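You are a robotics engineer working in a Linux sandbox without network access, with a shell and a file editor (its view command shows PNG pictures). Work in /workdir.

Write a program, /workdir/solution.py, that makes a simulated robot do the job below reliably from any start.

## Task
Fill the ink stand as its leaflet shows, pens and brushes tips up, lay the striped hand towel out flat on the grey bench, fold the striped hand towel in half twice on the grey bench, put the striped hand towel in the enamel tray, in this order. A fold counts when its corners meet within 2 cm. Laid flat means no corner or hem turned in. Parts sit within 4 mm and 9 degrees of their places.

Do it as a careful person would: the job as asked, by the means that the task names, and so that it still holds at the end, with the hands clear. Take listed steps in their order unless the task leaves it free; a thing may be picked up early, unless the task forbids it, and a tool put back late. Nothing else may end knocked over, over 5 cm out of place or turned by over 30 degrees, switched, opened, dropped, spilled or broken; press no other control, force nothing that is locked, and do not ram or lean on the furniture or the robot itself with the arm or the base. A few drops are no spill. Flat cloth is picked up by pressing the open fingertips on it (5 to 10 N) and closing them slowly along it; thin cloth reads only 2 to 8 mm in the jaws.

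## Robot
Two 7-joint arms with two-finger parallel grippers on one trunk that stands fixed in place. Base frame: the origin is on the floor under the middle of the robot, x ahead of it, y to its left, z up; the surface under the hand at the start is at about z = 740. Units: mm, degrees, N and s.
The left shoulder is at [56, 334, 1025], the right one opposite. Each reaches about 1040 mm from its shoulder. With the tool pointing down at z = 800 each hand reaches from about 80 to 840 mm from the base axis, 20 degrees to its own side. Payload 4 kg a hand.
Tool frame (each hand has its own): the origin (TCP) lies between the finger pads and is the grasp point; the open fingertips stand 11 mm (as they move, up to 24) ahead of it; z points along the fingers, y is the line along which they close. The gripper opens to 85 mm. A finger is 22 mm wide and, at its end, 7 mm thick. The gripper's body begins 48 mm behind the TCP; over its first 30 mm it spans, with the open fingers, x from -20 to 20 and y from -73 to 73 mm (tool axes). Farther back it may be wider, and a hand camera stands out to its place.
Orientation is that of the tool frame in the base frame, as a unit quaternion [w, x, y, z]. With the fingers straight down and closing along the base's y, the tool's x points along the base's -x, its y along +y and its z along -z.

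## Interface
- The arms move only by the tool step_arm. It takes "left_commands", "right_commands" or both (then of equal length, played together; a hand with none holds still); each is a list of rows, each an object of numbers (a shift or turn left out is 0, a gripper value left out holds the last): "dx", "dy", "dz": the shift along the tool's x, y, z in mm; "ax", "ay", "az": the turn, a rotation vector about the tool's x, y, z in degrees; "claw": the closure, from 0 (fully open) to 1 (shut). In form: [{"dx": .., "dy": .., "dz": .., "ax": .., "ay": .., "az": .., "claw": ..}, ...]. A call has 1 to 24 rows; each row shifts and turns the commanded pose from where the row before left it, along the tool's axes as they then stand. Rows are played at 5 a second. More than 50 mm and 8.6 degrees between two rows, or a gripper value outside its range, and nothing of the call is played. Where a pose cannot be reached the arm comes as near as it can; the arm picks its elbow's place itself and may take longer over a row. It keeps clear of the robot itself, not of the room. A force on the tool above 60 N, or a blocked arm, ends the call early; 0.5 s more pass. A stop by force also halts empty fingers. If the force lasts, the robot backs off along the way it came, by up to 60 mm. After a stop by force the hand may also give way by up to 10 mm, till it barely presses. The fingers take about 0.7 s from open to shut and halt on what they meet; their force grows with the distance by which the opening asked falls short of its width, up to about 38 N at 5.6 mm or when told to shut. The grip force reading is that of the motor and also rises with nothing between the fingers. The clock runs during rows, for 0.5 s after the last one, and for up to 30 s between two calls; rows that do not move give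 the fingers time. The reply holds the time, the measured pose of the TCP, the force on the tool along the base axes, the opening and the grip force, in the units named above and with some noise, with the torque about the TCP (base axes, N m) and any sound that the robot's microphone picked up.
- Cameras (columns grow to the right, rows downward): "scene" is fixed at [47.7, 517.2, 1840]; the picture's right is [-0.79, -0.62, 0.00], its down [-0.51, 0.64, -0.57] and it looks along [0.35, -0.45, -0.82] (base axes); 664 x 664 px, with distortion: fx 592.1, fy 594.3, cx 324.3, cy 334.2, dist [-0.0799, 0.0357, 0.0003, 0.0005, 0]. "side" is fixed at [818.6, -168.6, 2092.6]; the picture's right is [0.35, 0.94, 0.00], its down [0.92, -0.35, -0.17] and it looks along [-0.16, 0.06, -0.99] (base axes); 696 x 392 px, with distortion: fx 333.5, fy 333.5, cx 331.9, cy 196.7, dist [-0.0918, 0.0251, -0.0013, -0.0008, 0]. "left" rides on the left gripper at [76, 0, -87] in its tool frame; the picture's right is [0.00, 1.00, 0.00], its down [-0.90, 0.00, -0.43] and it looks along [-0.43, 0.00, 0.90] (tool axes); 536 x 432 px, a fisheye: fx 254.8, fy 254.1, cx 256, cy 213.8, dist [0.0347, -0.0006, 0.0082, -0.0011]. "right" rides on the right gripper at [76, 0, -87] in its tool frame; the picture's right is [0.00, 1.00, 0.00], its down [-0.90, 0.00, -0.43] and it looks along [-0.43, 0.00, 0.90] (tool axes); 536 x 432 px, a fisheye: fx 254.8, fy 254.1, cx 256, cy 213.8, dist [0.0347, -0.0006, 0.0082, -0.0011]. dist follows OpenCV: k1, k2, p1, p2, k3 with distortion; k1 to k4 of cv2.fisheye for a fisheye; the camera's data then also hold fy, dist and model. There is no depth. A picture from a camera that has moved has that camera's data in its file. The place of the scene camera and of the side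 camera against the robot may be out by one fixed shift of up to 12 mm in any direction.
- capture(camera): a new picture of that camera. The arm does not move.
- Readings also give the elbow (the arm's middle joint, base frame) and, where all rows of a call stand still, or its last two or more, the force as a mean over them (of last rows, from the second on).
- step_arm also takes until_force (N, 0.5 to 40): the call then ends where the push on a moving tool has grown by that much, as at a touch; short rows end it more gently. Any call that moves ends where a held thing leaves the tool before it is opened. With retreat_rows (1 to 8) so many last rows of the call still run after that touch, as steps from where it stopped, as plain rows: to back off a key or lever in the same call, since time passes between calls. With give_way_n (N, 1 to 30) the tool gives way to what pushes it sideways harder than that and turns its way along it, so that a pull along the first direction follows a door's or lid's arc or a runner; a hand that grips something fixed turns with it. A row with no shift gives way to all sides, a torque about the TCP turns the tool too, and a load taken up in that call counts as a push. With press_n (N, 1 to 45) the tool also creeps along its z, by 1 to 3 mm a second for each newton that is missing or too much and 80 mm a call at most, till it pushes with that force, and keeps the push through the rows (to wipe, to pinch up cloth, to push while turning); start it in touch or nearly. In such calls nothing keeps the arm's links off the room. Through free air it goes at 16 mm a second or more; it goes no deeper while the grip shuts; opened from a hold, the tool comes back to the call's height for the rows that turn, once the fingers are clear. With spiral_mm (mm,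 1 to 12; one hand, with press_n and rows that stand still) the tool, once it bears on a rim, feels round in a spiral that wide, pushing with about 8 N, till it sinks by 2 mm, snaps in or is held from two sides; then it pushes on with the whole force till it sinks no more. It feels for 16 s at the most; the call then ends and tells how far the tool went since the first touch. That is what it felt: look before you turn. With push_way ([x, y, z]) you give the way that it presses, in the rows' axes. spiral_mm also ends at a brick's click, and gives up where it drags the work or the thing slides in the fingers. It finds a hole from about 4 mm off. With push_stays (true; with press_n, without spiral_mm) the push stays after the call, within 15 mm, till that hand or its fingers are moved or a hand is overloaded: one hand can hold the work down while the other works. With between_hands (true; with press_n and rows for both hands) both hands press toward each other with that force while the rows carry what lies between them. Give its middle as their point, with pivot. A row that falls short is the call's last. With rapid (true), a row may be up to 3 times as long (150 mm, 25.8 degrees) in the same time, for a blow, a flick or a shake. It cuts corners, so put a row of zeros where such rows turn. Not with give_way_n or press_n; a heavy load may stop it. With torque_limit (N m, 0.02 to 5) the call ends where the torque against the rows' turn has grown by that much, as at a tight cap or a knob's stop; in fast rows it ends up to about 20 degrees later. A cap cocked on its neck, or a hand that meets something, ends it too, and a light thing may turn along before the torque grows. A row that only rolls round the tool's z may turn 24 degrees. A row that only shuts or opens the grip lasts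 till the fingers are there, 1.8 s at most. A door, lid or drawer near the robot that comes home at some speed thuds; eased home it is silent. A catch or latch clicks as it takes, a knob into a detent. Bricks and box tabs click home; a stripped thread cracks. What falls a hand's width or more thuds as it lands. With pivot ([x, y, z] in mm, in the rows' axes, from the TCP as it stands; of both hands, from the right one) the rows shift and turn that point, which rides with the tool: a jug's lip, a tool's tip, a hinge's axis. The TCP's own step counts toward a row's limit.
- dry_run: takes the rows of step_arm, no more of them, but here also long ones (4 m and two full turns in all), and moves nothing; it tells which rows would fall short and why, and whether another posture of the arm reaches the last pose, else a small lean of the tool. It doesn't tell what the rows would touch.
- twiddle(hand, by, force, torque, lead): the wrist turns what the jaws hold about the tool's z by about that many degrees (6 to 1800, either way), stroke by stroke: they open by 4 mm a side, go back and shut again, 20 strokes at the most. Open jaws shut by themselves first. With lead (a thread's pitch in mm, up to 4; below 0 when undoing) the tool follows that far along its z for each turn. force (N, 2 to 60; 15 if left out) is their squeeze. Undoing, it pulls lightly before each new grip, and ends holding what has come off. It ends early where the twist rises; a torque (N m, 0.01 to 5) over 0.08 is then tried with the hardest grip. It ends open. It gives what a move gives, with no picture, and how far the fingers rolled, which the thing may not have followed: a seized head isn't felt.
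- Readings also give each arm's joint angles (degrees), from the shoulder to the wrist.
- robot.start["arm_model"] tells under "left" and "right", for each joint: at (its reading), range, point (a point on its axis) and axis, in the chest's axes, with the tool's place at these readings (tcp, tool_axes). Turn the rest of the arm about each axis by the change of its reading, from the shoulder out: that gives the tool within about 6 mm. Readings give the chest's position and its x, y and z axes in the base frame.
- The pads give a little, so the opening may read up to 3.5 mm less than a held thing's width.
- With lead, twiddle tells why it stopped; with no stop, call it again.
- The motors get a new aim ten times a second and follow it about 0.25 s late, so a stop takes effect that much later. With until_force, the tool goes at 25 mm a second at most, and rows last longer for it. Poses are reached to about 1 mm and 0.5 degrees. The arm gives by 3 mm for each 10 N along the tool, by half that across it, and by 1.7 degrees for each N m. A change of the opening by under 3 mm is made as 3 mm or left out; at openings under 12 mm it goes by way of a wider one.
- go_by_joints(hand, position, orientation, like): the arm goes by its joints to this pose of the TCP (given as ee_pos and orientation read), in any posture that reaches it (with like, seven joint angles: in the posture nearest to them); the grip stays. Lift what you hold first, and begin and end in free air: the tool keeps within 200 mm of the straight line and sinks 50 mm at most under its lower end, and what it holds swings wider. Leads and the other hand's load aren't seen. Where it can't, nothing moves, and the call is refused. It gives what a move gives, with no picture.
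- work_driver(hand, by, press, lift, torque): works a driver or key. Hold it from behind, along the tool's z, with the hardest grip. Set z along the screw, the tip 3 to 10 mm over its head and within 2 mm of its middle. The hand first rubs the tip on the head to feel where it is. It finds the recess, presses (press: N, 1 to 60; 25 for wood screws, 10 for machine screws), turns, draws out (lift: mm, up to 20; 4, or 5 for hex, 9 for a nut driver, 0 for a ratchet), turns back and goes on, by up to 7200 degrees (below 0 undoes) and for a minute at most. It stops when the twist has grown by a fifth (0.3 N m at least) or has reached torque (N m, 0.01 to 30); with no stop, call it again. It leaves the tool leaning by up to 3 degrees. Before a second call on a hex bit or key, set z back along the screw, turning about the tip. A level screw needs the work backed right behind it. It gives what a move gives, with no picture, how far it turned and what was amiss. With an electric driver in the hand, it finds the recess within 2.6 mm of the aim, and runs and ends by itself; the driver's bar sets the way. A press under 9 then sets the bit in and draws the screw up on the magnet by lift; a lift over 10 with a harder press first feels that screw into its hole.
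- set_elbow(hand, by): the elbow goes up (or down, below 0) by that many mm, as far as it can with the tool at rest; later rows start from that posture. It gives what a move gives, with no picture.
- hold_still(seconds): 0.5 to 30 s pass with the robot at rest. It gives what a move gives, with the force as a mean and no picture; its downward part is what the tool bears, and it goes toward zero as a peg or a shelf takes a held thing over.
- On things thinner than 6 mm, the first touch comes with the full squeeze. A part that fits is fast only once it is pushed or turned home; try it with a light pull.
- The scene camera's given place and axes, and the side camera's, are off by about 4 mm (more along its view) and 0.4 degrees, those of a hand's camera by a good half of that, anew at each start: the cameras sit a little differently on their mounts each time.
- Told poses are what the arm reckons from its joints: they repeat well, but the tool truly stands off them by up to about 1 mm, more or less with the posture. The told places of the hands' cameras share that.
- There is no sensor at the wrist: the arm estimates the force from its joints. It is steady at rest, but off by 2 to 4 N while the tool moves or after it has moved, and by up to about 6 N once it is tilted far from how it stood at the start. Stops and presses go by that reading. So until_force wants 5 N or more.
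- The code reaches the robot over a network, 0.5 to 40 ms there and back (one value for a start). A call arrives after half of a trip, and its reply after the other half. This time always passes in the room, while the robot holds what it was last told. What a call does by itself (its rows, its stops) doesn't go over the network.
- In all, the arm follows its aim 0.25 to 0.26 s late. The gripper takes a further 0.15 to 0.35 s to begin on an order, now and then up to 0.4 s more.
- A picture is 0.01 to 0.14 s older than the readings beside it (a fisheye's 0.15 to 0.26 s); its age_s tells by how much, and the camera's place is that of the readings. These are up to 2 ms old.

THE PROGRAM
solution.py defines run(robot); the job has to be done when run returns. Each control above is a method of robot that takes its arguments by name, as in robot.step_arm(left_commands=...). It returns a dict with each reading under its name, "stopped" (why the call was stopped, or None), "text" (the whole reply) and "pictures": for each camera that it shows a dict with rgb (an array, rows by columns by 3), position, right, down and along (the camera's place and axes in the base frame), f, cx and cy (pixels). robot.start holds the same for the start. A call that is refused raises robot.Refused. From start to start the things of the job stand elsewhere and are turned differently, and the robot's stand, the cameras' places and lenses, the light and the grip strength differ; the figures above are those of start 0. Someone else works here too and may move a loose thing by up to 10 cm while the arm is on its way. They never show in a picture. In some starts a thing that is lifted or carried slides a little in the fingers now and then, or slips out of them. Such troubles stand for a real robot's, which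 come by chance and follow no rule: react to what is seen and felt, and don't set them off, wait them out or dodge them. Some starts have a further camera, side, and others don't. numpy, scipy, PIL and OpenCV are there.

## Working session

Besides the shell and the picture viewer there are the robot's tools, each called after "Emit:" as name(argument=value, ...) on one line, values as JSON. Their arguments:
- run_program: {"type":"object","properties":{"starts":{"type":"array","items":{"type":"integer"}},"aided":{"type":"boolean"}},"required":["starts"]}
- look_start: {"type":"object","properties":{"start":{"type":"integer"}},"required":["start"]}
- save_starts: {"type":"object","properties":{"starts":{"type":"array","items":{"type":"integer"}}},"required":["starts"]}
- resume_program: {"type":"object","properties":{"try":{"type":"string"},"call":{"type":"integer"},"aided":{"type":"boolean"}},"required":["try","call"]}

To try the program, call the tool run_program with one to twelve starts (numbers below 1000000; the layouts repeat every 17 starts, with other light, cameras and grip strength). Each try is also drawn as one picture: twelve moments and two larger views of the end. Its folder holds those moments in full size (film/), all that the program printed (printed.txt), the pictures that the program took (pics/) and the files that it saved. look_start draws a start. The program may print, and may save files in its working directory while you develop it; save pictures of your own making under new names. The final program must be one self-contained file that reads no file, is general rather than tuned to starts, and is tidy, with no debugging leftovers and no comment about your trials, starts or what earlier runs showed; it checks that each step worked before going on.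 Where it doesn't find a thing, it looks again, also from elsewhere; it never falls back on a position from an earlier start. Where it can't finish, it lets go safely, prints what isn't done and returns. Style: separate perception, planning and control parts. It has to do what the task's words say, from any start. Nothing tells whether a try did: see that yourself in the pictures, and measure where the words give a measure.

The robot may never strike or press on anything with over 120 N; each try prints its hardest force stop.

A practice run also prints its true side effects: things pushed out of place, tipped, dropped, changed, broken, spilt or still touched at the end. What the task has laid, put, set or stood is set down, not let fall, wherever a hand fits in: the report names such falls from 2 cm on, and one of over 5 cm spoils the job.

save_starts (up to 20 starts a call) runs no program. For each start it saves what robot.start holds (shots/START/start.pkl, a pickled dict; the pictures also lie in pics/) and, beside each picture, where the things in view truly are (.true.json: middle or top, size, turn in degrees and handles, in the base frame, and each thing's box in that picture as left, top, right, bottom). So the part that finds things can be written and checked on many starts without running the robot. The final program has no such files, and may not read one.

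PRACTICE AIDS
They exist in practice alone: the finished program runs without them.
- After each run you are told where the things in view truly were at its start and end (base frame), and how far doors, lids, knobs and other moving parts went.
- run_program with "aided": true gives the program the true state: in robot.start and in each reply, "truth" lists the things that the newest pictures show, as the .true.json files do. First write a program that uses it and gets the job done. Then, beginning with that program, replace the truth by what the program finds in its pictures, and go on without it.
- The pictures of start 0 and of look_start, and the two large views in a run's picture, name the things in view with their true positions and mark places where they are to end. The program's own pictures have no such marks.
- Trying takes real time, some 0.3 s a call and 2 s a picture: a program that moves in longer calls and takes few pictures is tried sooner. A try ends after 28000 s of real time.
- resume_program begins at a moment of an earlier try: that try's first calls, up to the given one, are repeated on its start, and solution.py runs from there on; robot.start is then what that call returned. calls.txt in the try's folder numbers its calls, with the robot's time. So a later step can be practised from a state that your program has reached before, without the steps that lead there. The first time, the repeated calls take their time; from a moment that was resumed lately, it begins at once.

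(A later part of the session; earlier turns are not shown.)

```bash
cd /workdir; ls; ls src; wc -l src/*; cat mk.sh; cat src/y4.py; cat src/z_log.py
```

```text
__pycache__
ed.py
k1.py
k2.py
k3.py
k4.py
k5.py
mk.sh
mont.py
pics
runs
shots
solution.py
src
start0
t1.py
t2.py
t3.py
t4.py
tl.py
v
a_head.py
b1_view.py
b2_things.py
b3_scene.py
b4_towel.py
c0_arm.py
c1_plan.py
c2_towel.py
cam.py
d_hands.py
e1_work.py
e2_stand.py
e3_towel.py
kin.py
old
y1.py
y2.py
y3.py
y4.py
z_log.py
    102 src/a_head.py
    202 src/b1_view.py
    408 src/b2_things.py
     98 src/b3_scene.py
    164 src/b4_towel.py
    120 src/c0_arm.py
    263 src/c1_plan.py
    184 src/c2_towel.py
     20 src/cam.py
    105 src/d_hands.py
     99 src/e1_work.py
    287 src/e2_stand.py
    304 src/e3_towel.py
     15 src/kin.py
      0 src/old
     29 src/y1.py
      9 src/y2.py
      6 src/y3.py
     13 src/y4.py
     95 src/z_log.py
   2523 total
#!/bin/bash
cd /workdir; o="src/a_head.py $(ls src/[bc][0-9]*.py) src/d_hands.py $(ls src/e[0-9]*.py)"; for f in "$@"; do o="$o src/$f.py"; done; cat $o > solution.py; python3 -m py_compile solution.py
ROUNDS=10; LIMIT=330; SHAKE=(START//17)%2
def run(robot):
    global SPY
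    SPY=robot=Spy(robot); W=robot.worker=Worker(robot)
    try:
        W.survey(); W.scene.seated=set(PARTS)
        work=TowelWork(W); log('* place',work.place.point,work.place.yaw,W.scene.front)
        flat=Spreader(work).run(); log('* FLAT')
        Folder(work).run(flat); log('* DONE')
    except Unfinished as e: log('* UNFINISHED',e)
    except TimeoutError: log('* LIMIT')
    except Exception:
        import traceback; log('* CRASH', traceback.format_exc())
import sys as _sys, os as _os, re as _re, pickle as _pickle, time as _time
np.set_printoptions(precision=1, suppress=True, linewidth=220)
_logf = open('log.txt', 'w', buffering=1)
_print = print
def log(*a): _print(*a, file=_logf)
try: RUN, START = [int(a) for a in _re.findall(r'\d+', _os.path.basename(_os.getcwd()))[:2]]
except Exception: RUN = START = 0
LIMIT = 700
class Spy:
    def __init__(s, robot):
        if 'arm_model' not in robot.start: robot.start.update({k: v for k, v in _pickle.load(open('/workdir/shots/%d/start.pkl' % (START % 17), 'rb')).items() if k in ('arm_model',)})
        s.r = robot; s.start = robot.start; s.Refused = robot.Refused; s.n = 0; s.T = {}; s.last = robot.start; s.note(robot.start); s.t0 = _time.time()
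    def note(s, o):
        for t in o.get('truth') or []: s.T[t['name']] = t
    def step_arm(s, **k):
        if s.last['t'] - s.start['t'] > LIMIT: raise TimeoutError('limit')
        o = s.r.step_arm(**k); s.n += 1; s.note(o); s.last = o
        opt = {a: (np.round(b, 2).tolist()) for a, b in k.items() if not a.endswith('_commands')}
        for h in HANDS:
            if h + '_commands' in k:
                ex = [l[:110] for l in o['text'].split('\n') if ('out of reach' in l or 'first touch' in l or 'sound' in l or 'short' in l or 'clear of' in l)]
                el = o[h + '_elbow']; s.wall = s.T['grey bench']['top'][1] - 590 if 'grey bench' in s.T else -9999
                if el[2] < 1000 or el[1] < s.wall + 130: ex.append('ELBOW %s' % el)
                log('  #%d t%.0f %s' % (s.n, o['t'], h[0].upper()), len(k[h + '_commands']), np.array(o[h + '_ee_pos']), 'w%.1f' % o[h + '_gripper_width'], 'F', np.array(o[h + '_wrist_force']), opt or '', (o['stopped'] or '')[8:90], *ex)
        return o
    def capture(s, camera):
        o = s.r.capture(camera=camera); s.n += 1; s.note(o)
        rec = {k: v for k, v in s.last.items() if k.endswith(('_pos', '_orientation', '_width', 'angles'))}
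        rec['truth'] = o.get('truth'); rec['tag'] = _sys._getframe(3).f_code.co_name + '<' + _sys._getframe(4).f_code.co_name; W = getattr(s, 'worker', None)
        if W and camera in HANDS: rec['mount'] = W.mount_error[camera]; rec['bench'] = W.bench_tone[camera]
        _pickle.dump(rec, open('cap%03d.pkl' % s.n, 'wb'))
        log('  #%d cap' % s.n, camera, rec['tag'], 'wall %.0f' % (_time.time() - s.t0))
        return o
    def __getattr__(s, n):
        f = getattr(s.r, n)
        def g(**k):
            try: o = f(**k)
            except s.Refused as e: log('* REFUSED', n, str(e)[:300]); raise
            s.n += 1; s.note(o); s.last = {**s.last, **o}
            if n != 'hold_still': log('  #%d t%.0f' % (s.n, o.get('t', 0)), n, k.get('hand'), np.array(k.get('like', [])), np.array(o.get('%s_joint angles' % k.get('hand'), [])), o.get('stopped'))
            return o
        return g

def note(what, *a):
    T = SPY.T; out = []; part = None
    if sys_caller() in ('TowelWork', 'Spreader', 'Folder'): return towel_note(what, *a)
    for x in a:
        if isinstance(x, Part): part = x; out.append(x.colour)
        elif isinstance(x, Pose):
            t = T.get(part.name if part else 'ink stand')
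            c = x.place(UP * part.shape.height / 2) if part else x.point - UP * 13
            out.append('%s yaw %.1f tilt %.0f' % (c, x.yaw, tilt_of(x)))
            if t: out.append('ERR %s %.1f' % (c - t['centre'], wrap(x.yaw - t['yaw'], 90)))
        elif isinstance(x, np.ndarray): out.append(np.array2string(x, precision=2))
        elif isinstance(x, float): out.append('%.2f' % x)
        else: out.append(x)
    if what == 'examine': out.append('c%.2f' % getattr(fit_part, 'miss', 0))
    if part and what in ('touch', 'spiral', 'seated', 'not seated', 'sight') and part.name in T and 'ink stand' in T:
        t, st = T[part.name], T['ink stand']; F = level_frame(st['centre'], SEAT_Z + part.shape.height / 2, st['yaw'] + 90)
        out.append('TRUE off %s yaw %d tilt %d stand %s %s' % (F.local(t['centre']) - at(part.seat, 0), t['yaw'] - st['yaw'], t['tilt'], st['centre'][:2], st['yaw']))
    log('*', what, *out)

def sys_caller(): return type(_sys._getframe(2).f_locals.get('self')).__name__
def towel_note(what, *a):
    t = SPY.T.get('striped hand towel', {}); c = np.array(t.get('own_corners', np.zeros((4, 3))), float); out = []
    for x in a:
        if isinstance(x, Cloth):
            out.append('area %.2f' % (x.area / TOWEL_LENGTH / TOWEL_WIDTH)); cl = x
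        elif isinstance(x, list) and x and isinstance(x[0], Corner):
            for k in x[:5]:
                d = np.linalg.norm(c[:, :2] - k.point, axis=1); i = d.argmin()
                if k.score > 0.4: out.append('%s%.2f h%.0f f%.0f %s' % ('S' if k.striped else 'C', k.score, k.height, k.free, 'c%d:%.0f' % (i, d[i]) if d[i] < 25 else 'FALSE'))
        elif isinstance(x, Pose): out.append('%s %.1f' % (x.point[:2], x.yaw))
        elif isinstance(x, float): out.append('%.1f' % x)
        else: out.append(x)
    if what in ('inspect', 'fold seen', 'trail'):
        im = draw_cloth(cl, a[2] if what == 'inspect' else [], c); cv2.imwrite('i%03d.jpg' % SPY.n, im[..., ::-1])
    if what.startswith('fold'): out.append('meet %s' % np.array([np.linalg.norm(c[i] - c[j]) for i, j in ((0, 3), (1, 2), (0, 1), (2, 3), (0, 2), (1, 3))]).astype(int))
    if what == 'took':
        for h in a[0]:
            d = np.linalg.norm(c - tip_of(SPY.worker.hands.pose(h)), axis=1); out.append('%s->c%d:%.0f' % (h[0], d.argmin(), d.min()))
    log('*', '#%d t%.0f' % (SPY.n, SPY.last['t']), what, *out, '| open', t.get('lies_open'), 'top %.0f' % (t.get('top_z', 0) - 740), 'z', (c[:, 2] - 740).astype(int))
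def draw_cloth(C, corners, truth):
    t = C.plan.tones; g = t[..., 0] - (t[..., 1] + t[..., 2]) / 3
    im = np.ascontiguousarray(np.uint8(np.clip(np.exp(np.stack([g + t[..., 1], g, g + t[..., 2]], -1)) * 125, 0, 255))); P = C.plan; q = lambda p: tuple(int(round(a)) for a in P.cells(p))
    for p in C.outline()[::3]: im[q(p)[1], q(p)[0]] = (255, 255, 0)
    corners = [c for c in corners if c.score > 0.4]
    for c in corners:
        col = (255, 0, 0) if c.striped else (0, 200, 0)
        cv2.line(im, q(c.point), q(c.point + c.long * 40), col, 1); cv2.line(im, q(c.point), q(c.point + c.short * 20), col, 1)
    for i, p in enumerate(truth): cv2.circle(im, q(C.view.on_level(C.view.project(np.array(p)), P.z)), 5, [(255, 0, 0), (0, 160, 0), (255, 0, 255), (0, 0, 0)][i], 2)
    im = np.ascontiguousarray(im[::-1, ::-1]); H, W = im.shape[:2]
    for c in corners: u, v = q(c.point); cv2.putText(im, '%d h%d' % (c.score * 100, c.height), (W - u + 5, H - v - 5), 0, 0.55, (255, 255, 0), 1)
    im = np.ascontiguousarray(im[40:-40, 60:-60]); cv2.putText(im, '%d #%d' % (START, SPY.n), (5, 20), 0, 0.7, (255, 255, 255), 2)
    return imwc: src/old: Is a directory
```

```bash
cd /workdir; cat src/e3_towel.py src/c2_towel.py
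```

```text
class TowelWork:
    """Looking at the towel and taking hold of it, for the three steps that handle it."""

    def __init__(self, worker):
        self.worker, self.hands = worker, worker.hands
        self.holds = {}
        self.settle()

    @property
    def scene(self):
        return self.worker.scene

    def settle(self):
        """Choose where the towel is to lie, from the latest survey."""
        self.solid = Relief(self.scene, towel=False)
        self.place = flat_place(self.solid, self.scene)
        self.edge = level_frame((self.scene.front, self.place.point[1]), BENCH_Z, 0.0)

    def inspect(self, hand, middle=None):
        """The towel and its free corners, from two looks."""
        middle, cloths = self.place.point[:2] if middle is None else middle, []
        if not self.holds:
            self.worker.make_way_for(hand, Relief(self.scene))
        for aside in (70.0, -20.0):
            pose = viewpoint(hand, self.solid, middle + [0.0, aside * SIDE[hand]], 345.0, 0.0, tilts=(8.0, 20.0))
            if pose is not None:
                self.worker.reach(hand, pose, Relief(self.scene), opening=85.0)
            cloths.append(Cloth(self.worker.look(hand), self.scene, middle))
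        corners = [seen_twice(first, second, corner) for first, second in zip(cloths, cloths[::-1]) for corner in first.corners()]
        corners.sort(key=lambda corner: -corner.score)
        corners = [corner for index, corner in enumerate(corners) if all(distance(corner.point, other.point) > 15.0 for other in corners[:index])]
        self.scene.towel_seen(cloths[-1])
        note("inspect", hand, cloths[-1], corners)
        return cloths[-1], corners

    def easiest(self, holds, route_for):
        """Of several holds for one hand, the one that strains the arm least on the route to come."""
        def strain(hold):
            path = path_through(hold.hand, [hold.tool, hold.tool, *route_for(hold)])
            return max(-2.0, self.hands.arms[hold.hand].best_posture(self.hands.joints(hold.hand), path, self.solid.wall)[1])

        return min(holds, key=strain) if len(holds) > 1 else holds[0]

    def holding(self, hand):
        return hand in self.holds and 0.5 < self.hands.opening(hand) < 30.0

    def take(self, holds, route_for):
        """Pinch the towel with one hand or both; tell whether all have hold."""
        hands, relief = self.hands, Relief(self.scene)
        if len(holds) == 1 and not self.holds:
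            self.worker.make_way_for(holds[0].hand, relief)
        for hold in sorted(holds, key=lambda hold: hold.hand != "right"):
            above = hold.tool.shifted(UP * (35.0 if hold.corner else 75.0))
            if not self.worker.reach(hold.hand, above, relief, opening=hold.opening, then=[hold.tool, *route_for(hold)]):
                return False
        self.worker.pinch({hold.hand: hold.tool for hold in holds}, holds[0].opening, {hold.hand: hold.shift for hold in holds})
        self.holds.update({hold.hand: hold for hold in holds})
        note("took", {hold.hand: (hands.opening(hold.hand), hold.corner and (hold.corner.free, kind_of(hold.corner)[1] * SIDE[hold.hand])) for hold in holds})
        return all(self.holding(hold.hand) for hold in holds)

    def carry(self, route_for, step=25.0, **options):
        """Take every holding hand along its route; tell whether they all got there with the towel."""
        stopped = self.hands.follow({hand: route_for(hold) for hand, hold in self.holds.items()}, step=step, **options)
        return stopped is None and all(map(self.holding, self.holds))

    def shake(self, swing):
        """Loosen the folds of the hanging towel."""
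        aim = dict(self.hands.aim)
        return self.carry(lambda hold: [aim[hold.hand].shifted(np.multiply(swing, share)) for share in (1, -1, 1, -1, 1, -1, 0, 0)], 140.0, rapid=True)

    def let_go(self, *hands):
        if hands:
            self.hands.stay(hands, 2, opening=30.0)
            self.hands.follow({hand: [self.hands.aim[hand].shifted(UP * 60.0 - self.hands.aim[hand].axes[:, 2] * 30.0)] for hand in hands}, step=25.0)
        for hand in hands:
            del self.holds[hand]

    def give_up_holds(self):
        """Whatever still hangs from the hands is first laid in the middle of its place."""
        hands, place = self.hands, self.place
        for _ in range(3):
            self.let_go(*[hand for hand in self.holds if not self.holding(hand)])
            tips = [tip_of(hands.aim[hand]) for hand in self.holds]
            if all(tip[2] < BENCH_Z + 30.0 and tip[0] > self.scene.front + 10.0 for tip in tips):
                break
            if len(tips) == 2:
                span = distance(*tips) - 15.0
                self.carry(lambda hold: [*diagonal_route(hold, place, span, True)[:-1], hold.pose(place, 85.0, span / 2, 20.0)])
                continue
            self.worker.make_way_for(next(iter(self.holds)), Relief(self.scene))
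            drawn_out = tips[0][2] < BENCH_Z + 70.0 and tips[0][0] > self.scene.front + 30.0
            self.carry(lambda hold: ([] if drawn_out else raise_route(hold, place, hands.aim[hold.hand]) + draw_route(hold, place))
                       + [hold.pose(place, 20.0, 150.0, 18.0, (10.0, 0.0))])
        self.let_go(*self.holds)


class Spreader:
    """The second step: find the two corners of a long hem, let the towel hang from them and lay it out."""

    def __init__(self, work):
        self.work, self.hands = work, work.hands

    def run(self):
        """The frame of the towel once it lies flat on the bench."""
        work, slid = self.work, False
        middle = work.scene.towel_middle()
        for _ in range(ROUNDS):
            cloth, corners = work.inspect("right", middle)
            middle, flat = None, flat_frame(cloth, corners)
            if flat is not None and (slid or footprint(flat, (TOWEL_WIDTH, TOWEL_LENGTH))[:, 0].min() > work.scene.front + 2.0):
                return flat
            slid = flat is not None
            corners = [corner for corner in corners if corner.score > 0.55 and corner.height < 14.0]
            pair = self.long_pair(corners)
            if slid:
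                self.slide(flat, work.place)
            elif pair is None:
                self.work_from_one_corner(cloth, corners)
            elif work.take(pair, self.spread_route):
                self.stretch_and_lay()
            work.give_up_holds()
        raise Unfinished("the towel is not laid out flat")

    def spread_route(self, hold):
        return [hang_pose(hold, self.work.place, LONG_SPAN), *edge_route(hold, self.work.edge, LONG_SPAN)]

    def long_pair(self, corners):
        """Holds for both hands on two corners whose long hems point at each other."""
        work, pairs = self.work, []
        for left in corners:
            for right in corners:
                across = left.point - right.point
                skew = max(angle_between(right.long, across), angle_between(left.long, -across))
                if left.striped != right.striped and 160.0 < np.linalg.norm(across) < TOWEL_LENGTH + 12.0 and across[1] > 0.5 * abs(across[0]) and skew < 60.0:
                    pairs.append((0.01 * skew - left.score - right.score, left, right))
        for _, left, right in sorted(pairs, key=lambda pair: pair[0]):
            holds = [corner_holds(hand, corner, work.solid, work.scene) for hand, corner in zip(HANDS, (left, right))]
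            if all(holds):
                pair = [work.easiest(choices, self.spread_route) for choices in holds]
                if hands_apart(pair[0].tool, pair[1].tool) > 35.0:
                    return pair
        return None

    def work_from_one_corner(self, cloth, corners):
        """The right hand keeps one corner while the left tries others. Drawn out, the towel ends in a corner;
        stretched between those two and laid down, it shows the other two."""
        work, place = self.work, self.work.place

        def route(hold):
            return raise_route(hold, place, hold.tool) + draw_route(hold, place) + self.spread_route(hold)

        choices = [corner_holds("right", corner, work.solid, work.scene) for corner in sorted(corners, key=lambda corner: -corner_merit(corner))]
        choices += [plain_holds("right", point, work.solid, work.scene) for point in cloth.tips()]
        anchor = next((work.easiest(holds, route) for holds in choices if holds), None)
        if anchor is None or not work.take([anchor], route) or not work.carry(lambda hold: raise_route(hold, place, hold.tool), 30.0):
            return
        note("raised")
        if SHAKE and not work.shake([0.0, 35.0, 45.0]):
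            return
        note("shaken")
        if not work.carry(lambda hold: draw_route(hold, place), 30.0) or anchor.corner is None or self.hands.opening("right") > 4.5:
            return
        for _ in range(3):
            second = self.second_hold(anchor, *work.inspect("left"))
            if second is None:
                return
            if not work.take([second], self.spread_route):
                work.let_go(*work.holds.keys() & {"left"})
            elif not self.stretch_and_lay():
                return

    def second_hold(self, anchor, cloth, corners):
        """A hold for the left hand on the other corner of the held hem, or else on the far end of the towel."""
        work, held = self.work, self.hands.aim["right"]
        others = [corner for corner in corners if corner.striped != anchor.corner.striped and corner.score > 0.5 and corner.height < 14.0]
        others.sort(key=lambda corner: (distance(corner.point, held.point) > TOWEL_LENGTH + 5.0) - corner_merit(corner))
        choices = [corner_holds("left", corner, work.solid, work.scene) for corner in others]
        choices += [plain_holds("left", point, work.solid, work.scene) for point in sorted(cloth.tips(), key=lambda point: -distance(point, held.point))[:2]]
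        choices = [[hold for hold in holds if hands_apart(hold.tool, held) > 35.0 and distance(hold.tool.point, held.point) > 170.0] for holds in choices]
        return next((work.easiest(holds, self.spread_route) for holds in choices if holds), None)

    def stretch(self):
        """Lift the towel, pull it taut and shake it; the span between the hands, or None."""
        work, hands, place = self.work, self.hands, self.work.place
        span = np.clip(distance(hands.aim["left"].point, hands.aim["right"].point) - 25.0, 235.0, 370.0)
        if not work.carry(lambda hold: [hang_pose(hold, place, span)]):
            return None
        hands.rest()
        work.carry(lambda hold: [hang_pose(hold, place, 435.0)], 5.0, until_force=6.0)
        span = distance(tip_of(hands.pose("left")), tip_of(hands.pose("right"))) - 6.0
        note("stretched", span)
        if all(map(work.holding, HANDS)) and work.carry(lambda hold: [hang_pose(hold, place, span - 35.0)]) and work.shake([50.0, 0.0, 35.0]):
            note("shaken")
            return span
        return None

    def stretch_and_lay(self):
        """Lay down what the hands hold. Unless it was a long hem, the right hand keeps its hold and True is returned."""
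        work, place = self.work, self.work.place
        span = self.stretch()
        if span is None:
            return False
        if abs(span - LONG_SPAN) < 35.0:
            if not work.carry(lambda hold: edge_route(hold, work.edge, span)[:2]):
                return False
            if self.trails_open():
                self.lay_over_edge(span)
                return False
        away = kind_of(work.holds["right"].corner)[1] < 0
        if not work.carry(lambda hold: [hang_pose(hold, place, span), *diagonal_route(hold, place, span, away)]):
            return False
        work.let_go("left")
        return True

    def trails_open(self):
        """Whether the whole lower hem trails far behind the hands, so that the towel will stay on the bench when let go."""
        for hand in HANDS:
            tip = tip_of(self.hands.aim[hand])[:2]
            cloth = Cloth(self.work.worker.look(hand), self.work.scene, tip + [60.0, -100.0 * SIDE[hand]])
            wide = cloth.covers(tip + grid([70.0, 100.0, 125.0], -SIDE[hand] * np.array([35.0, 90.0, 150.0])))
            note("trail", hand, cloth, wide, [int(cloth.plan.xy[:, 0, 0][cloth.mask[:, int(cloth.plan.cells(tip - [0, SIDE[hand] * y])[0])]].max(initial=0) - tip[0]) for y in (35, 90, 150)])
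            if not wide:
                return False
        return True

    def lay_over_edge(self, span):
        """A pinched hem stays turned in. Let go over the bench's edge it falls open, and the towel is then slid back."""
        work = self.work
        if work.carry(lambda hold: edge_route(hold, work.edge, span)[2:]):
            self.hands.stay(HANDS, 4, opening=34.0)
            self.hands.follow({hand: [self.hands.aim[hand].shifted(UP * 50.0)] for hand in HANDS}, step=20.0)
            work.holds.clear()
            note("released")
            self.slide(work.edge.shifted([TOWEL_WIDTH / 2 - PAST_EDGE - 52.0, 0.0, 0.0]), work.place.shifted([5.0, 0.0, 0.0]))

    def slide(self, frame, goal):
        """Draw the open towel from one frame to another under the closed fingertips of both hands."""
        work, hands, poses = self.work, self.hands, {}
        for hand in HANDS:
            spot = [TOWEL_WIDTH / 2 - 45.0, SIDE[hand] * (TOWEL_LENGTH / 2 - 48.0), 0.0]
            poses[hand] = sliding_poses(hand, frame.place(spot), goal.place(spot), facing_and_lean(hand, hands.aim[hand].axes)[0], work.solid)
        for hand in HANDS[::-1]:
            if poses[hand] is None or not work.worker.reach(hand, poses[hand][0].shifted(UP * 25.0), work.solid, opening=0.0, then=poses[hand]):
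                return
        hands.follow({hand: poses[hand][:1] for hand in HANDS}, until_force=8.0)
        hands.stay(HANDS, 4, press_n=6.0)
        hands.follow({hand: [hands.aim[hand].shifted(end.point - start.point)] for hand, (start, end) in poses.items()}, step=10.0, press_n=6.0)
        hands.follow({hand: [hands.aim[hand].shifted(UP * 40.0)] for hand in HANDS}, step=20.0)
        hands.forget_press(HANDS)
        note("slid")


class Folder:
    """The last two steps. A fold is made by lifting the towel at its middle line and laying it down again."""

    def __init__(self, work):
        self.work, self.hands = work, work.hands

    def drape(self, choices, plan):
        """Take the towel with one of each hand's holds and lay it as planned; tell whether that went through."""
        work = self.work
        if not all(choices):
            return False
        holds = [work.easiest(options, lambda hold: plan.route(hold, 45.0)) for options in choices]
        lean = plan.steepest_lean(holds, work.solid)
        done = work.take(holds, lambda hold: plan.route(hold, lean)) and work.carry(lambda hold: plan.route(hold, lean)[:2], 20.0)
        note("fold hangs")
        done = done and work.carry(lambda hold: plan.route(hold, lean)[2:], 20.0)
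        note("fold laid", done, lean)
        if done:
            self.hands.stay(work.holds, 2, opening=plan.opening)
            self.hands.follow({hand: plan.retreat(hold, lean) for hand, hold in work.holds.items()}, step=15.0)
            work.holds.clear()
        work.give_up_holds()
        return done

    def outline(self, middle, along, **options):
        """The frame of the folded towel, with x near the heading `along`, and its length and width."""
        work = self.work
        work.worker.travel("right", viewpoint("right", work.solid, middle, 345.0, 0.0, tilts=(8.0, 20.0)), Relief(work.scene), opening=85.0)
        cloth = Cloth(work.worker.look("right"), work.scene, middle, BENCH_Z + 6.0, **options)
        work.scene.towel_seen(cloth)
        middle, angle, length, width = cloth.plan.rectangle(cloth.mask)
        note("fold seen", cloth, angle, length, width, 100 * cloth.area / length / width)
        return level_frame(middle, BENCH_Z, wrap(angle, 180.0, along)), length, width

    def run(self, flat):
        work, scene, place = self.work, self.work.scene, self.work.place
        span = LONG_SPAN - 2.0
        choices = [square_holds(hand, flat.place([0.0, SIDE[hand] * span / 2, 0.0])[:2], flat, 44.0, work.solid, scene) for hand in HANDS]
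        if not self.drape(choices, Drape(place, span - 2.0, TOWEL_WIDTH / 2 - 14.0, 35.0, 65.0, 17.0)):
            return
        strip, _, _ = self.outline(place.place([-25.0, 0.0, 0.0])[:2], -90.0)
        length = TOWEL_LENGTH / 2 - 14.0
        if not self.drape([square_holds("right", strip.point[:2], strip, 60.0, work.solid, scene)], Drape(strip, 0.0, length, 100.0, 85.0, 25.0)):
            return
        packet, long, _ = self.outline(strip.place([20.0, 0.0, 0.0])[:2], -90.0)
        tray = level_frame(scene.tray.point, TRAY_FLOOR, scene.tray.yaw)
        for _ in range(3):
            holds = square_holds("right", packet.place([long / 2 - 13.0, 0.0, 0.0])[:2], packet, 50.0, work.solid, scene, -25.0)
            if not self.drape([holds], Drape(tray, 0.0, length, 78.0, 35.0, 22.0, TRAY_TOP - TRAY_FLOOR)):
                return
            packet, long, _ = self.outline(tray.point[:2], tray.yaw, tray=True)

# --------------------------------------------------------------------------------------
# Planning: the towel
# --------------------------------------------------------------------------------------

HEM_OPENING, HEM_DEPTH, HEM_OFFSET = 44.0, 27.0, 13.0
LONG_SPAN = TOWEL_LENGTH - 2 * HEM_OFFSET
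PAST_EDGE = 20.0


def tip_pose(point, facing, lean=(0.0, 0.0)):
    """The tool pose that has the closed fingertips at a point."""
    axes = tool_axes(facing, lean)
    return Pose(np.asarray(point, float) - axes[:, 2] * FINGER_REACH, axes)


def tip_of(pose):
    return pose.place(UP * FINGER_REACH)


def flat_place(relief, scene):
    """The frame of the open towel on the bench, x along its stripes, with the most room for it and the fingers."""
    shares = np.linspace(-0.5, 0.5, 15)
    sides = [(grid([-0.5], shares), 9.0), (grid([0.5], shares), 30.0), (grid(shares, [-0.5, 0.5]), 14.0)]
    rim = np.vstack([points for points, _ in sides]) * [TOWEL_WIDTH, TOWEL_LENGTH]
    wanted = np.concatenate([np.full(len(points), room) for points, room in sides])
    middles = grid(scene.front + TOWEL_WIDTH / 2 + np.arange(4.0, 90.0, 3.0), scene.stand.point[1] + np.arange(-150.0, 200.0, 4.0))
    best = None
    for yaw in np.arange(-16.0, 16.1, 2.0):
        spare = relief.plan.values(relief.room, middles[:, None] + rim @ turn_z(yaw)[:2, :2].T) - wanted
        scores = -np.log(np.exp(-spare / 6.0).sum(1)) * 6.0 - 0.15 * abs(yaw)
        if best is None or scores.max() > best[0]:
            best = scores.max(), level_frame(middles[scores.argmax()], BENCH_Z, yaw)
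    return best[1]


@dataclass
class Hold:
    """A pinch on the towel: where the tool presses, and how it shifts while the jaws close."""
    hand: str
    tool: Pose
    opening: float
    shift: np.ndarray
    camera_inward: bool = True
    corner: Corner = None

    def pose(self, frame, x, y, height, lean=(0.0, 0.0)):
        """The tool over a point of a frame, turned so that the held hem points to the other hand's side; y is outward."""
        side = SIDE[self.hand]
        facing = frame.yaw - 90.0 * side * (1.0 if self.camera_inward else -1.0)
        return tip_pose(frame.place([x, y * side, height]), facing, frame.axes[:2, :2] @ [lean[0], lean[1] * side])

    def near_pose(self, frame, x, y, height, lean=0.0):
        """Close to the robot the wrist has to lean ahead: as little as will do."""
        poses = [self.pose(frame, x, y, height, (more, 0.0)) for more in np.arange(lean, max(lean, 44.0) + 1.0, 2.0)]
        return next((pose for pose in poses if reachable(self.hand, pose.shifted([-6.0, 0.0, 0.0]), 180.0)), poses[-1])


def pinch_pose(hand, point, facing, opening, relief, scene):
    """A tool with both open fingertips just over the ground, leaning only about the line of its jaws; None if there is none."""
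    floor = scene.floor_under(point)
    for tilt in (0.0, 7.0, -7.0, 14.0, -14.0, 21.0, -21.0):
        tool = tip_pose(at(point - way(facing) * 0.3 * tilt, floor + 5.0 + 0.2 * abs(tilt)), facing, way(facing) * tilt)
        fingers = tool.place(box_points((-4, -opening / 2 - 5, FINGER_REACH), (4, opening / 2 + 5, FINGER_REACH)))
        if reachable(hand, tool, 130.0) and fingers[:, 0].min() > scene.front and relief.clearance(tool, hand_points(opening + 2.0)) > 2.0:
            return tool
    return None


def corner_holds(hand, corner, relief, scene):
    """At a corner, closing across its long hem. Where little of it lies free, the outer finger sweeps it up from the bench."""
    depth, shift = (HEM_DEPTH, 0.0) if corner.free > 46.0 else (HEM_DEPTH - 13.0, HEM_OPENING / 2)
    point, holds = corner.inside(HEM_OFFSET, depth), []
    for inward in (True, False):
        tool = pinch_pose(hand, point, heading(corner.long * (1.0 if inward else -1.0)), HEM_OPENING, relief, scene)
        if tool is not None:
            holds.append(Hold(hand, tool, HEM_OPENING, corner.short * shift, inward, corner))
    return holds


def square_holds(hand, point, frame, opening, relief, scene, shift=0.0):
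    """Holds at a point with the jaws closing along a frame's x."""
    holds = []
    for inward in (True, False):
        tool = pinch_pose(hand, point, frame.yaw - 90.0 * SIDE[hand] * (1.0 if inward else -1.0), opening, relief, scene)
        if tool is not None:
            holds.append(Hold(hand, tool, opening, frame.axes[:2, 0] * shift, inward))
    return holds


def plain_holds(hand, point, relief, scene):
    """From above on whatever lies there, with the jaws turned any way."""
    pointing = heading(at(point, 0.0) - shoulder(hand))
    tools = [pinch_pose(hand, point, pointing + turned, HEM_OPENING, relief, scene) for turned in (0.0, 45.0, -45.0, 90.0, -90.0)]
    return [Hold(hand, tool, HEM_OPENING, np.zeros(2)) for tool in tools if tool is not None][:1]


def sliding_poses(hand, start, goal, facing, relief):
    """Closed fingertips over two points of the bench, turned alike and as near to `facing` as may be; None if there are none."""
    for lean in (0.0, 10.0, 20.0):
        for turned in (0.0, 45.0, -45.0, 90.0, -90.0, 135.0, -135.0, 180.0):
            poses = [tip_pose(at(point, BENCH_Z + 6.0), facing + turned, (lean, 0.0)) for point in (start, goal)]
            if all(reachable(hand, pose, 130.0) and relief.clearance(pose, hand_points(0.0)) > 2.0 for pose in poses):
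                return poses
    return None


def hands_apart(first, second):
    """The least distance between two hands at these tool poses."""
    points = hand_points(HEM_OPENING)
    return float(np.linalg.norm(first.place(points)[:, None] - second.place(points), axis=-1).min())


def raise_route(hold, place, tool):
    """Up from where the tool is, till the towel hangs free from one hand."""
    start = place.local(tip_of(tool))
    return [hold.pose(place, 0.4 * start[0], 0.5 * start[1] * SIDE[hold.hand], 230.0, (0.0, 10.0)),
            hold.pose(place, -5.0, -190.0, 465.0, (0.0, 30.0))]


def draw_route(hold, place):
    """Down towards the hand's own side, so that the towel trails out on the bench."""
    return [hold.pose(place, -5.0, -170.0, 400.0, (0.0, 30.0)), hold.pose(place, 10.0, 255.0, 62.0, (0.0, 10.0))]


def hang_pose(hold, place, span):
    return hold.pose(place, -20.0, span / 2, 285.0, (12.0, 0.0))


def diagonal_route(hold, place, span, away):
    """Lay what hangs between the hands on the bench, going away from the robot or towards it."""
    if not away:
        return [hold.pose(place, TOWEL_WIDTH / 2, span / 2, 235.0, (5.0, 0.0)), hold.near_pose(place, -100.0, span / 2, 36.0)]
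    return [hold.pose(place, -TOWEL_WIDTH / 2 - 35.0, span / 2, 255.0, (22.0, 0.0)),
            hold.pose(place, -TOWEL_WIDTH / 2 - 25.0, span / 2, 212.0, (22.0, 0.0)),
            hold.pose(place, 50.0, span / 2, 58.0, (8.0, 0.0)),
            hold.pose(place, 95.0, span / 2, 36.0, (5.0, 0.0))]


def edge_route(hold, edge, span):
    """From the far side, past a place to look from, to just beyond the bench's front edge."""
    top, end = hold.pose(edge, TOWEL_WIDTH + 22.0, span / 2, 255.0, (5.0, 0.0)), hold.near_pose(edge, -PAST_EDGE, span / 2, 14.0)
    return [top, line_of(hold.hand, top, end, 3)[1], end]


@dataclass
class Drape:
    """How to lay a towel that hangs from its crease: along a frame's x, with the fingertips ending at `end`."""
    frame: Pose
    span: float
    length: float
    end: float
    run_up: float
    opening: float
    rim: float = 0.0

    def low(self, lean):
        return 3.0 + (self.opening / 2 + 7.0) * np.sin(np.radians(lean))

    def route(self, hold, lean):
        """The tail always trails: it meets the bench at a slant, or is drawn over a rim."""
        frame, y, start = self.frame, self.span / 2, self.end - self.length - self.run_up
        lift = hold.pose(level_frame(tip_of(hold.tool), BENCH_Z, frame.yaw), 0.0, 0.0, self.length + 30.0 + 2.0 * self.rim, (8.0, 0.0))
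        arc = [way(angle) * (self.length - 22.0) + [start, self.rim] for angle in (102.0, 70.0, 45.0, 22.0)]
        steps = [(arc[0][0], self.length + 2.0 * self.rim), *arc] if self.rim else [(start, self.length + 20.0)]
        return [lift, *(hold.near_pose(frame, x, y, height, 12.0) for x, height in steps),
                hold.pose(frame, self.end - 28.0, y, self.low(lean) + 17.0, (max(15.0, lean - 5.0), 0.0)),
                hold.pose(frame, self.end, y, self.low(lean), (lean, 0.0))]

    def retreat(self, hold, lean):
        """Out of the fold without lifting it: ahead first, then up."""
        ahead = 14.0 if self.rim else 26.0
        return [hold.pose(self.frame, self.end + ahead, self.span / 2, self.low(lean) + 14.0, (0.8 * lean, 0.0)),
                hold.pose(self.frame, self.end + ahead + 8.0, self.span / 2, self.low(lean) + 75.0, (0.5 * lean, 0.0))]

    def steepest_lean(self, holds, relief):
        """The steepest lean at the end that is in reach and keeps the hands off the things around."""
        body = hand_points(self.opening)
        body = body[body[:, 2] < 0.0]
        for lean in (50.0, 43.0, 36.0, 29.0):
            if all(reachable(hold.hand, pose, 135.0) and relief.clearance(pose, body) > 6.0
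                   for hold in holds for pose in self.route(hold, lean)[-2:] + self.retreat(hold, lean)):
                return lean
        return 22.0
```

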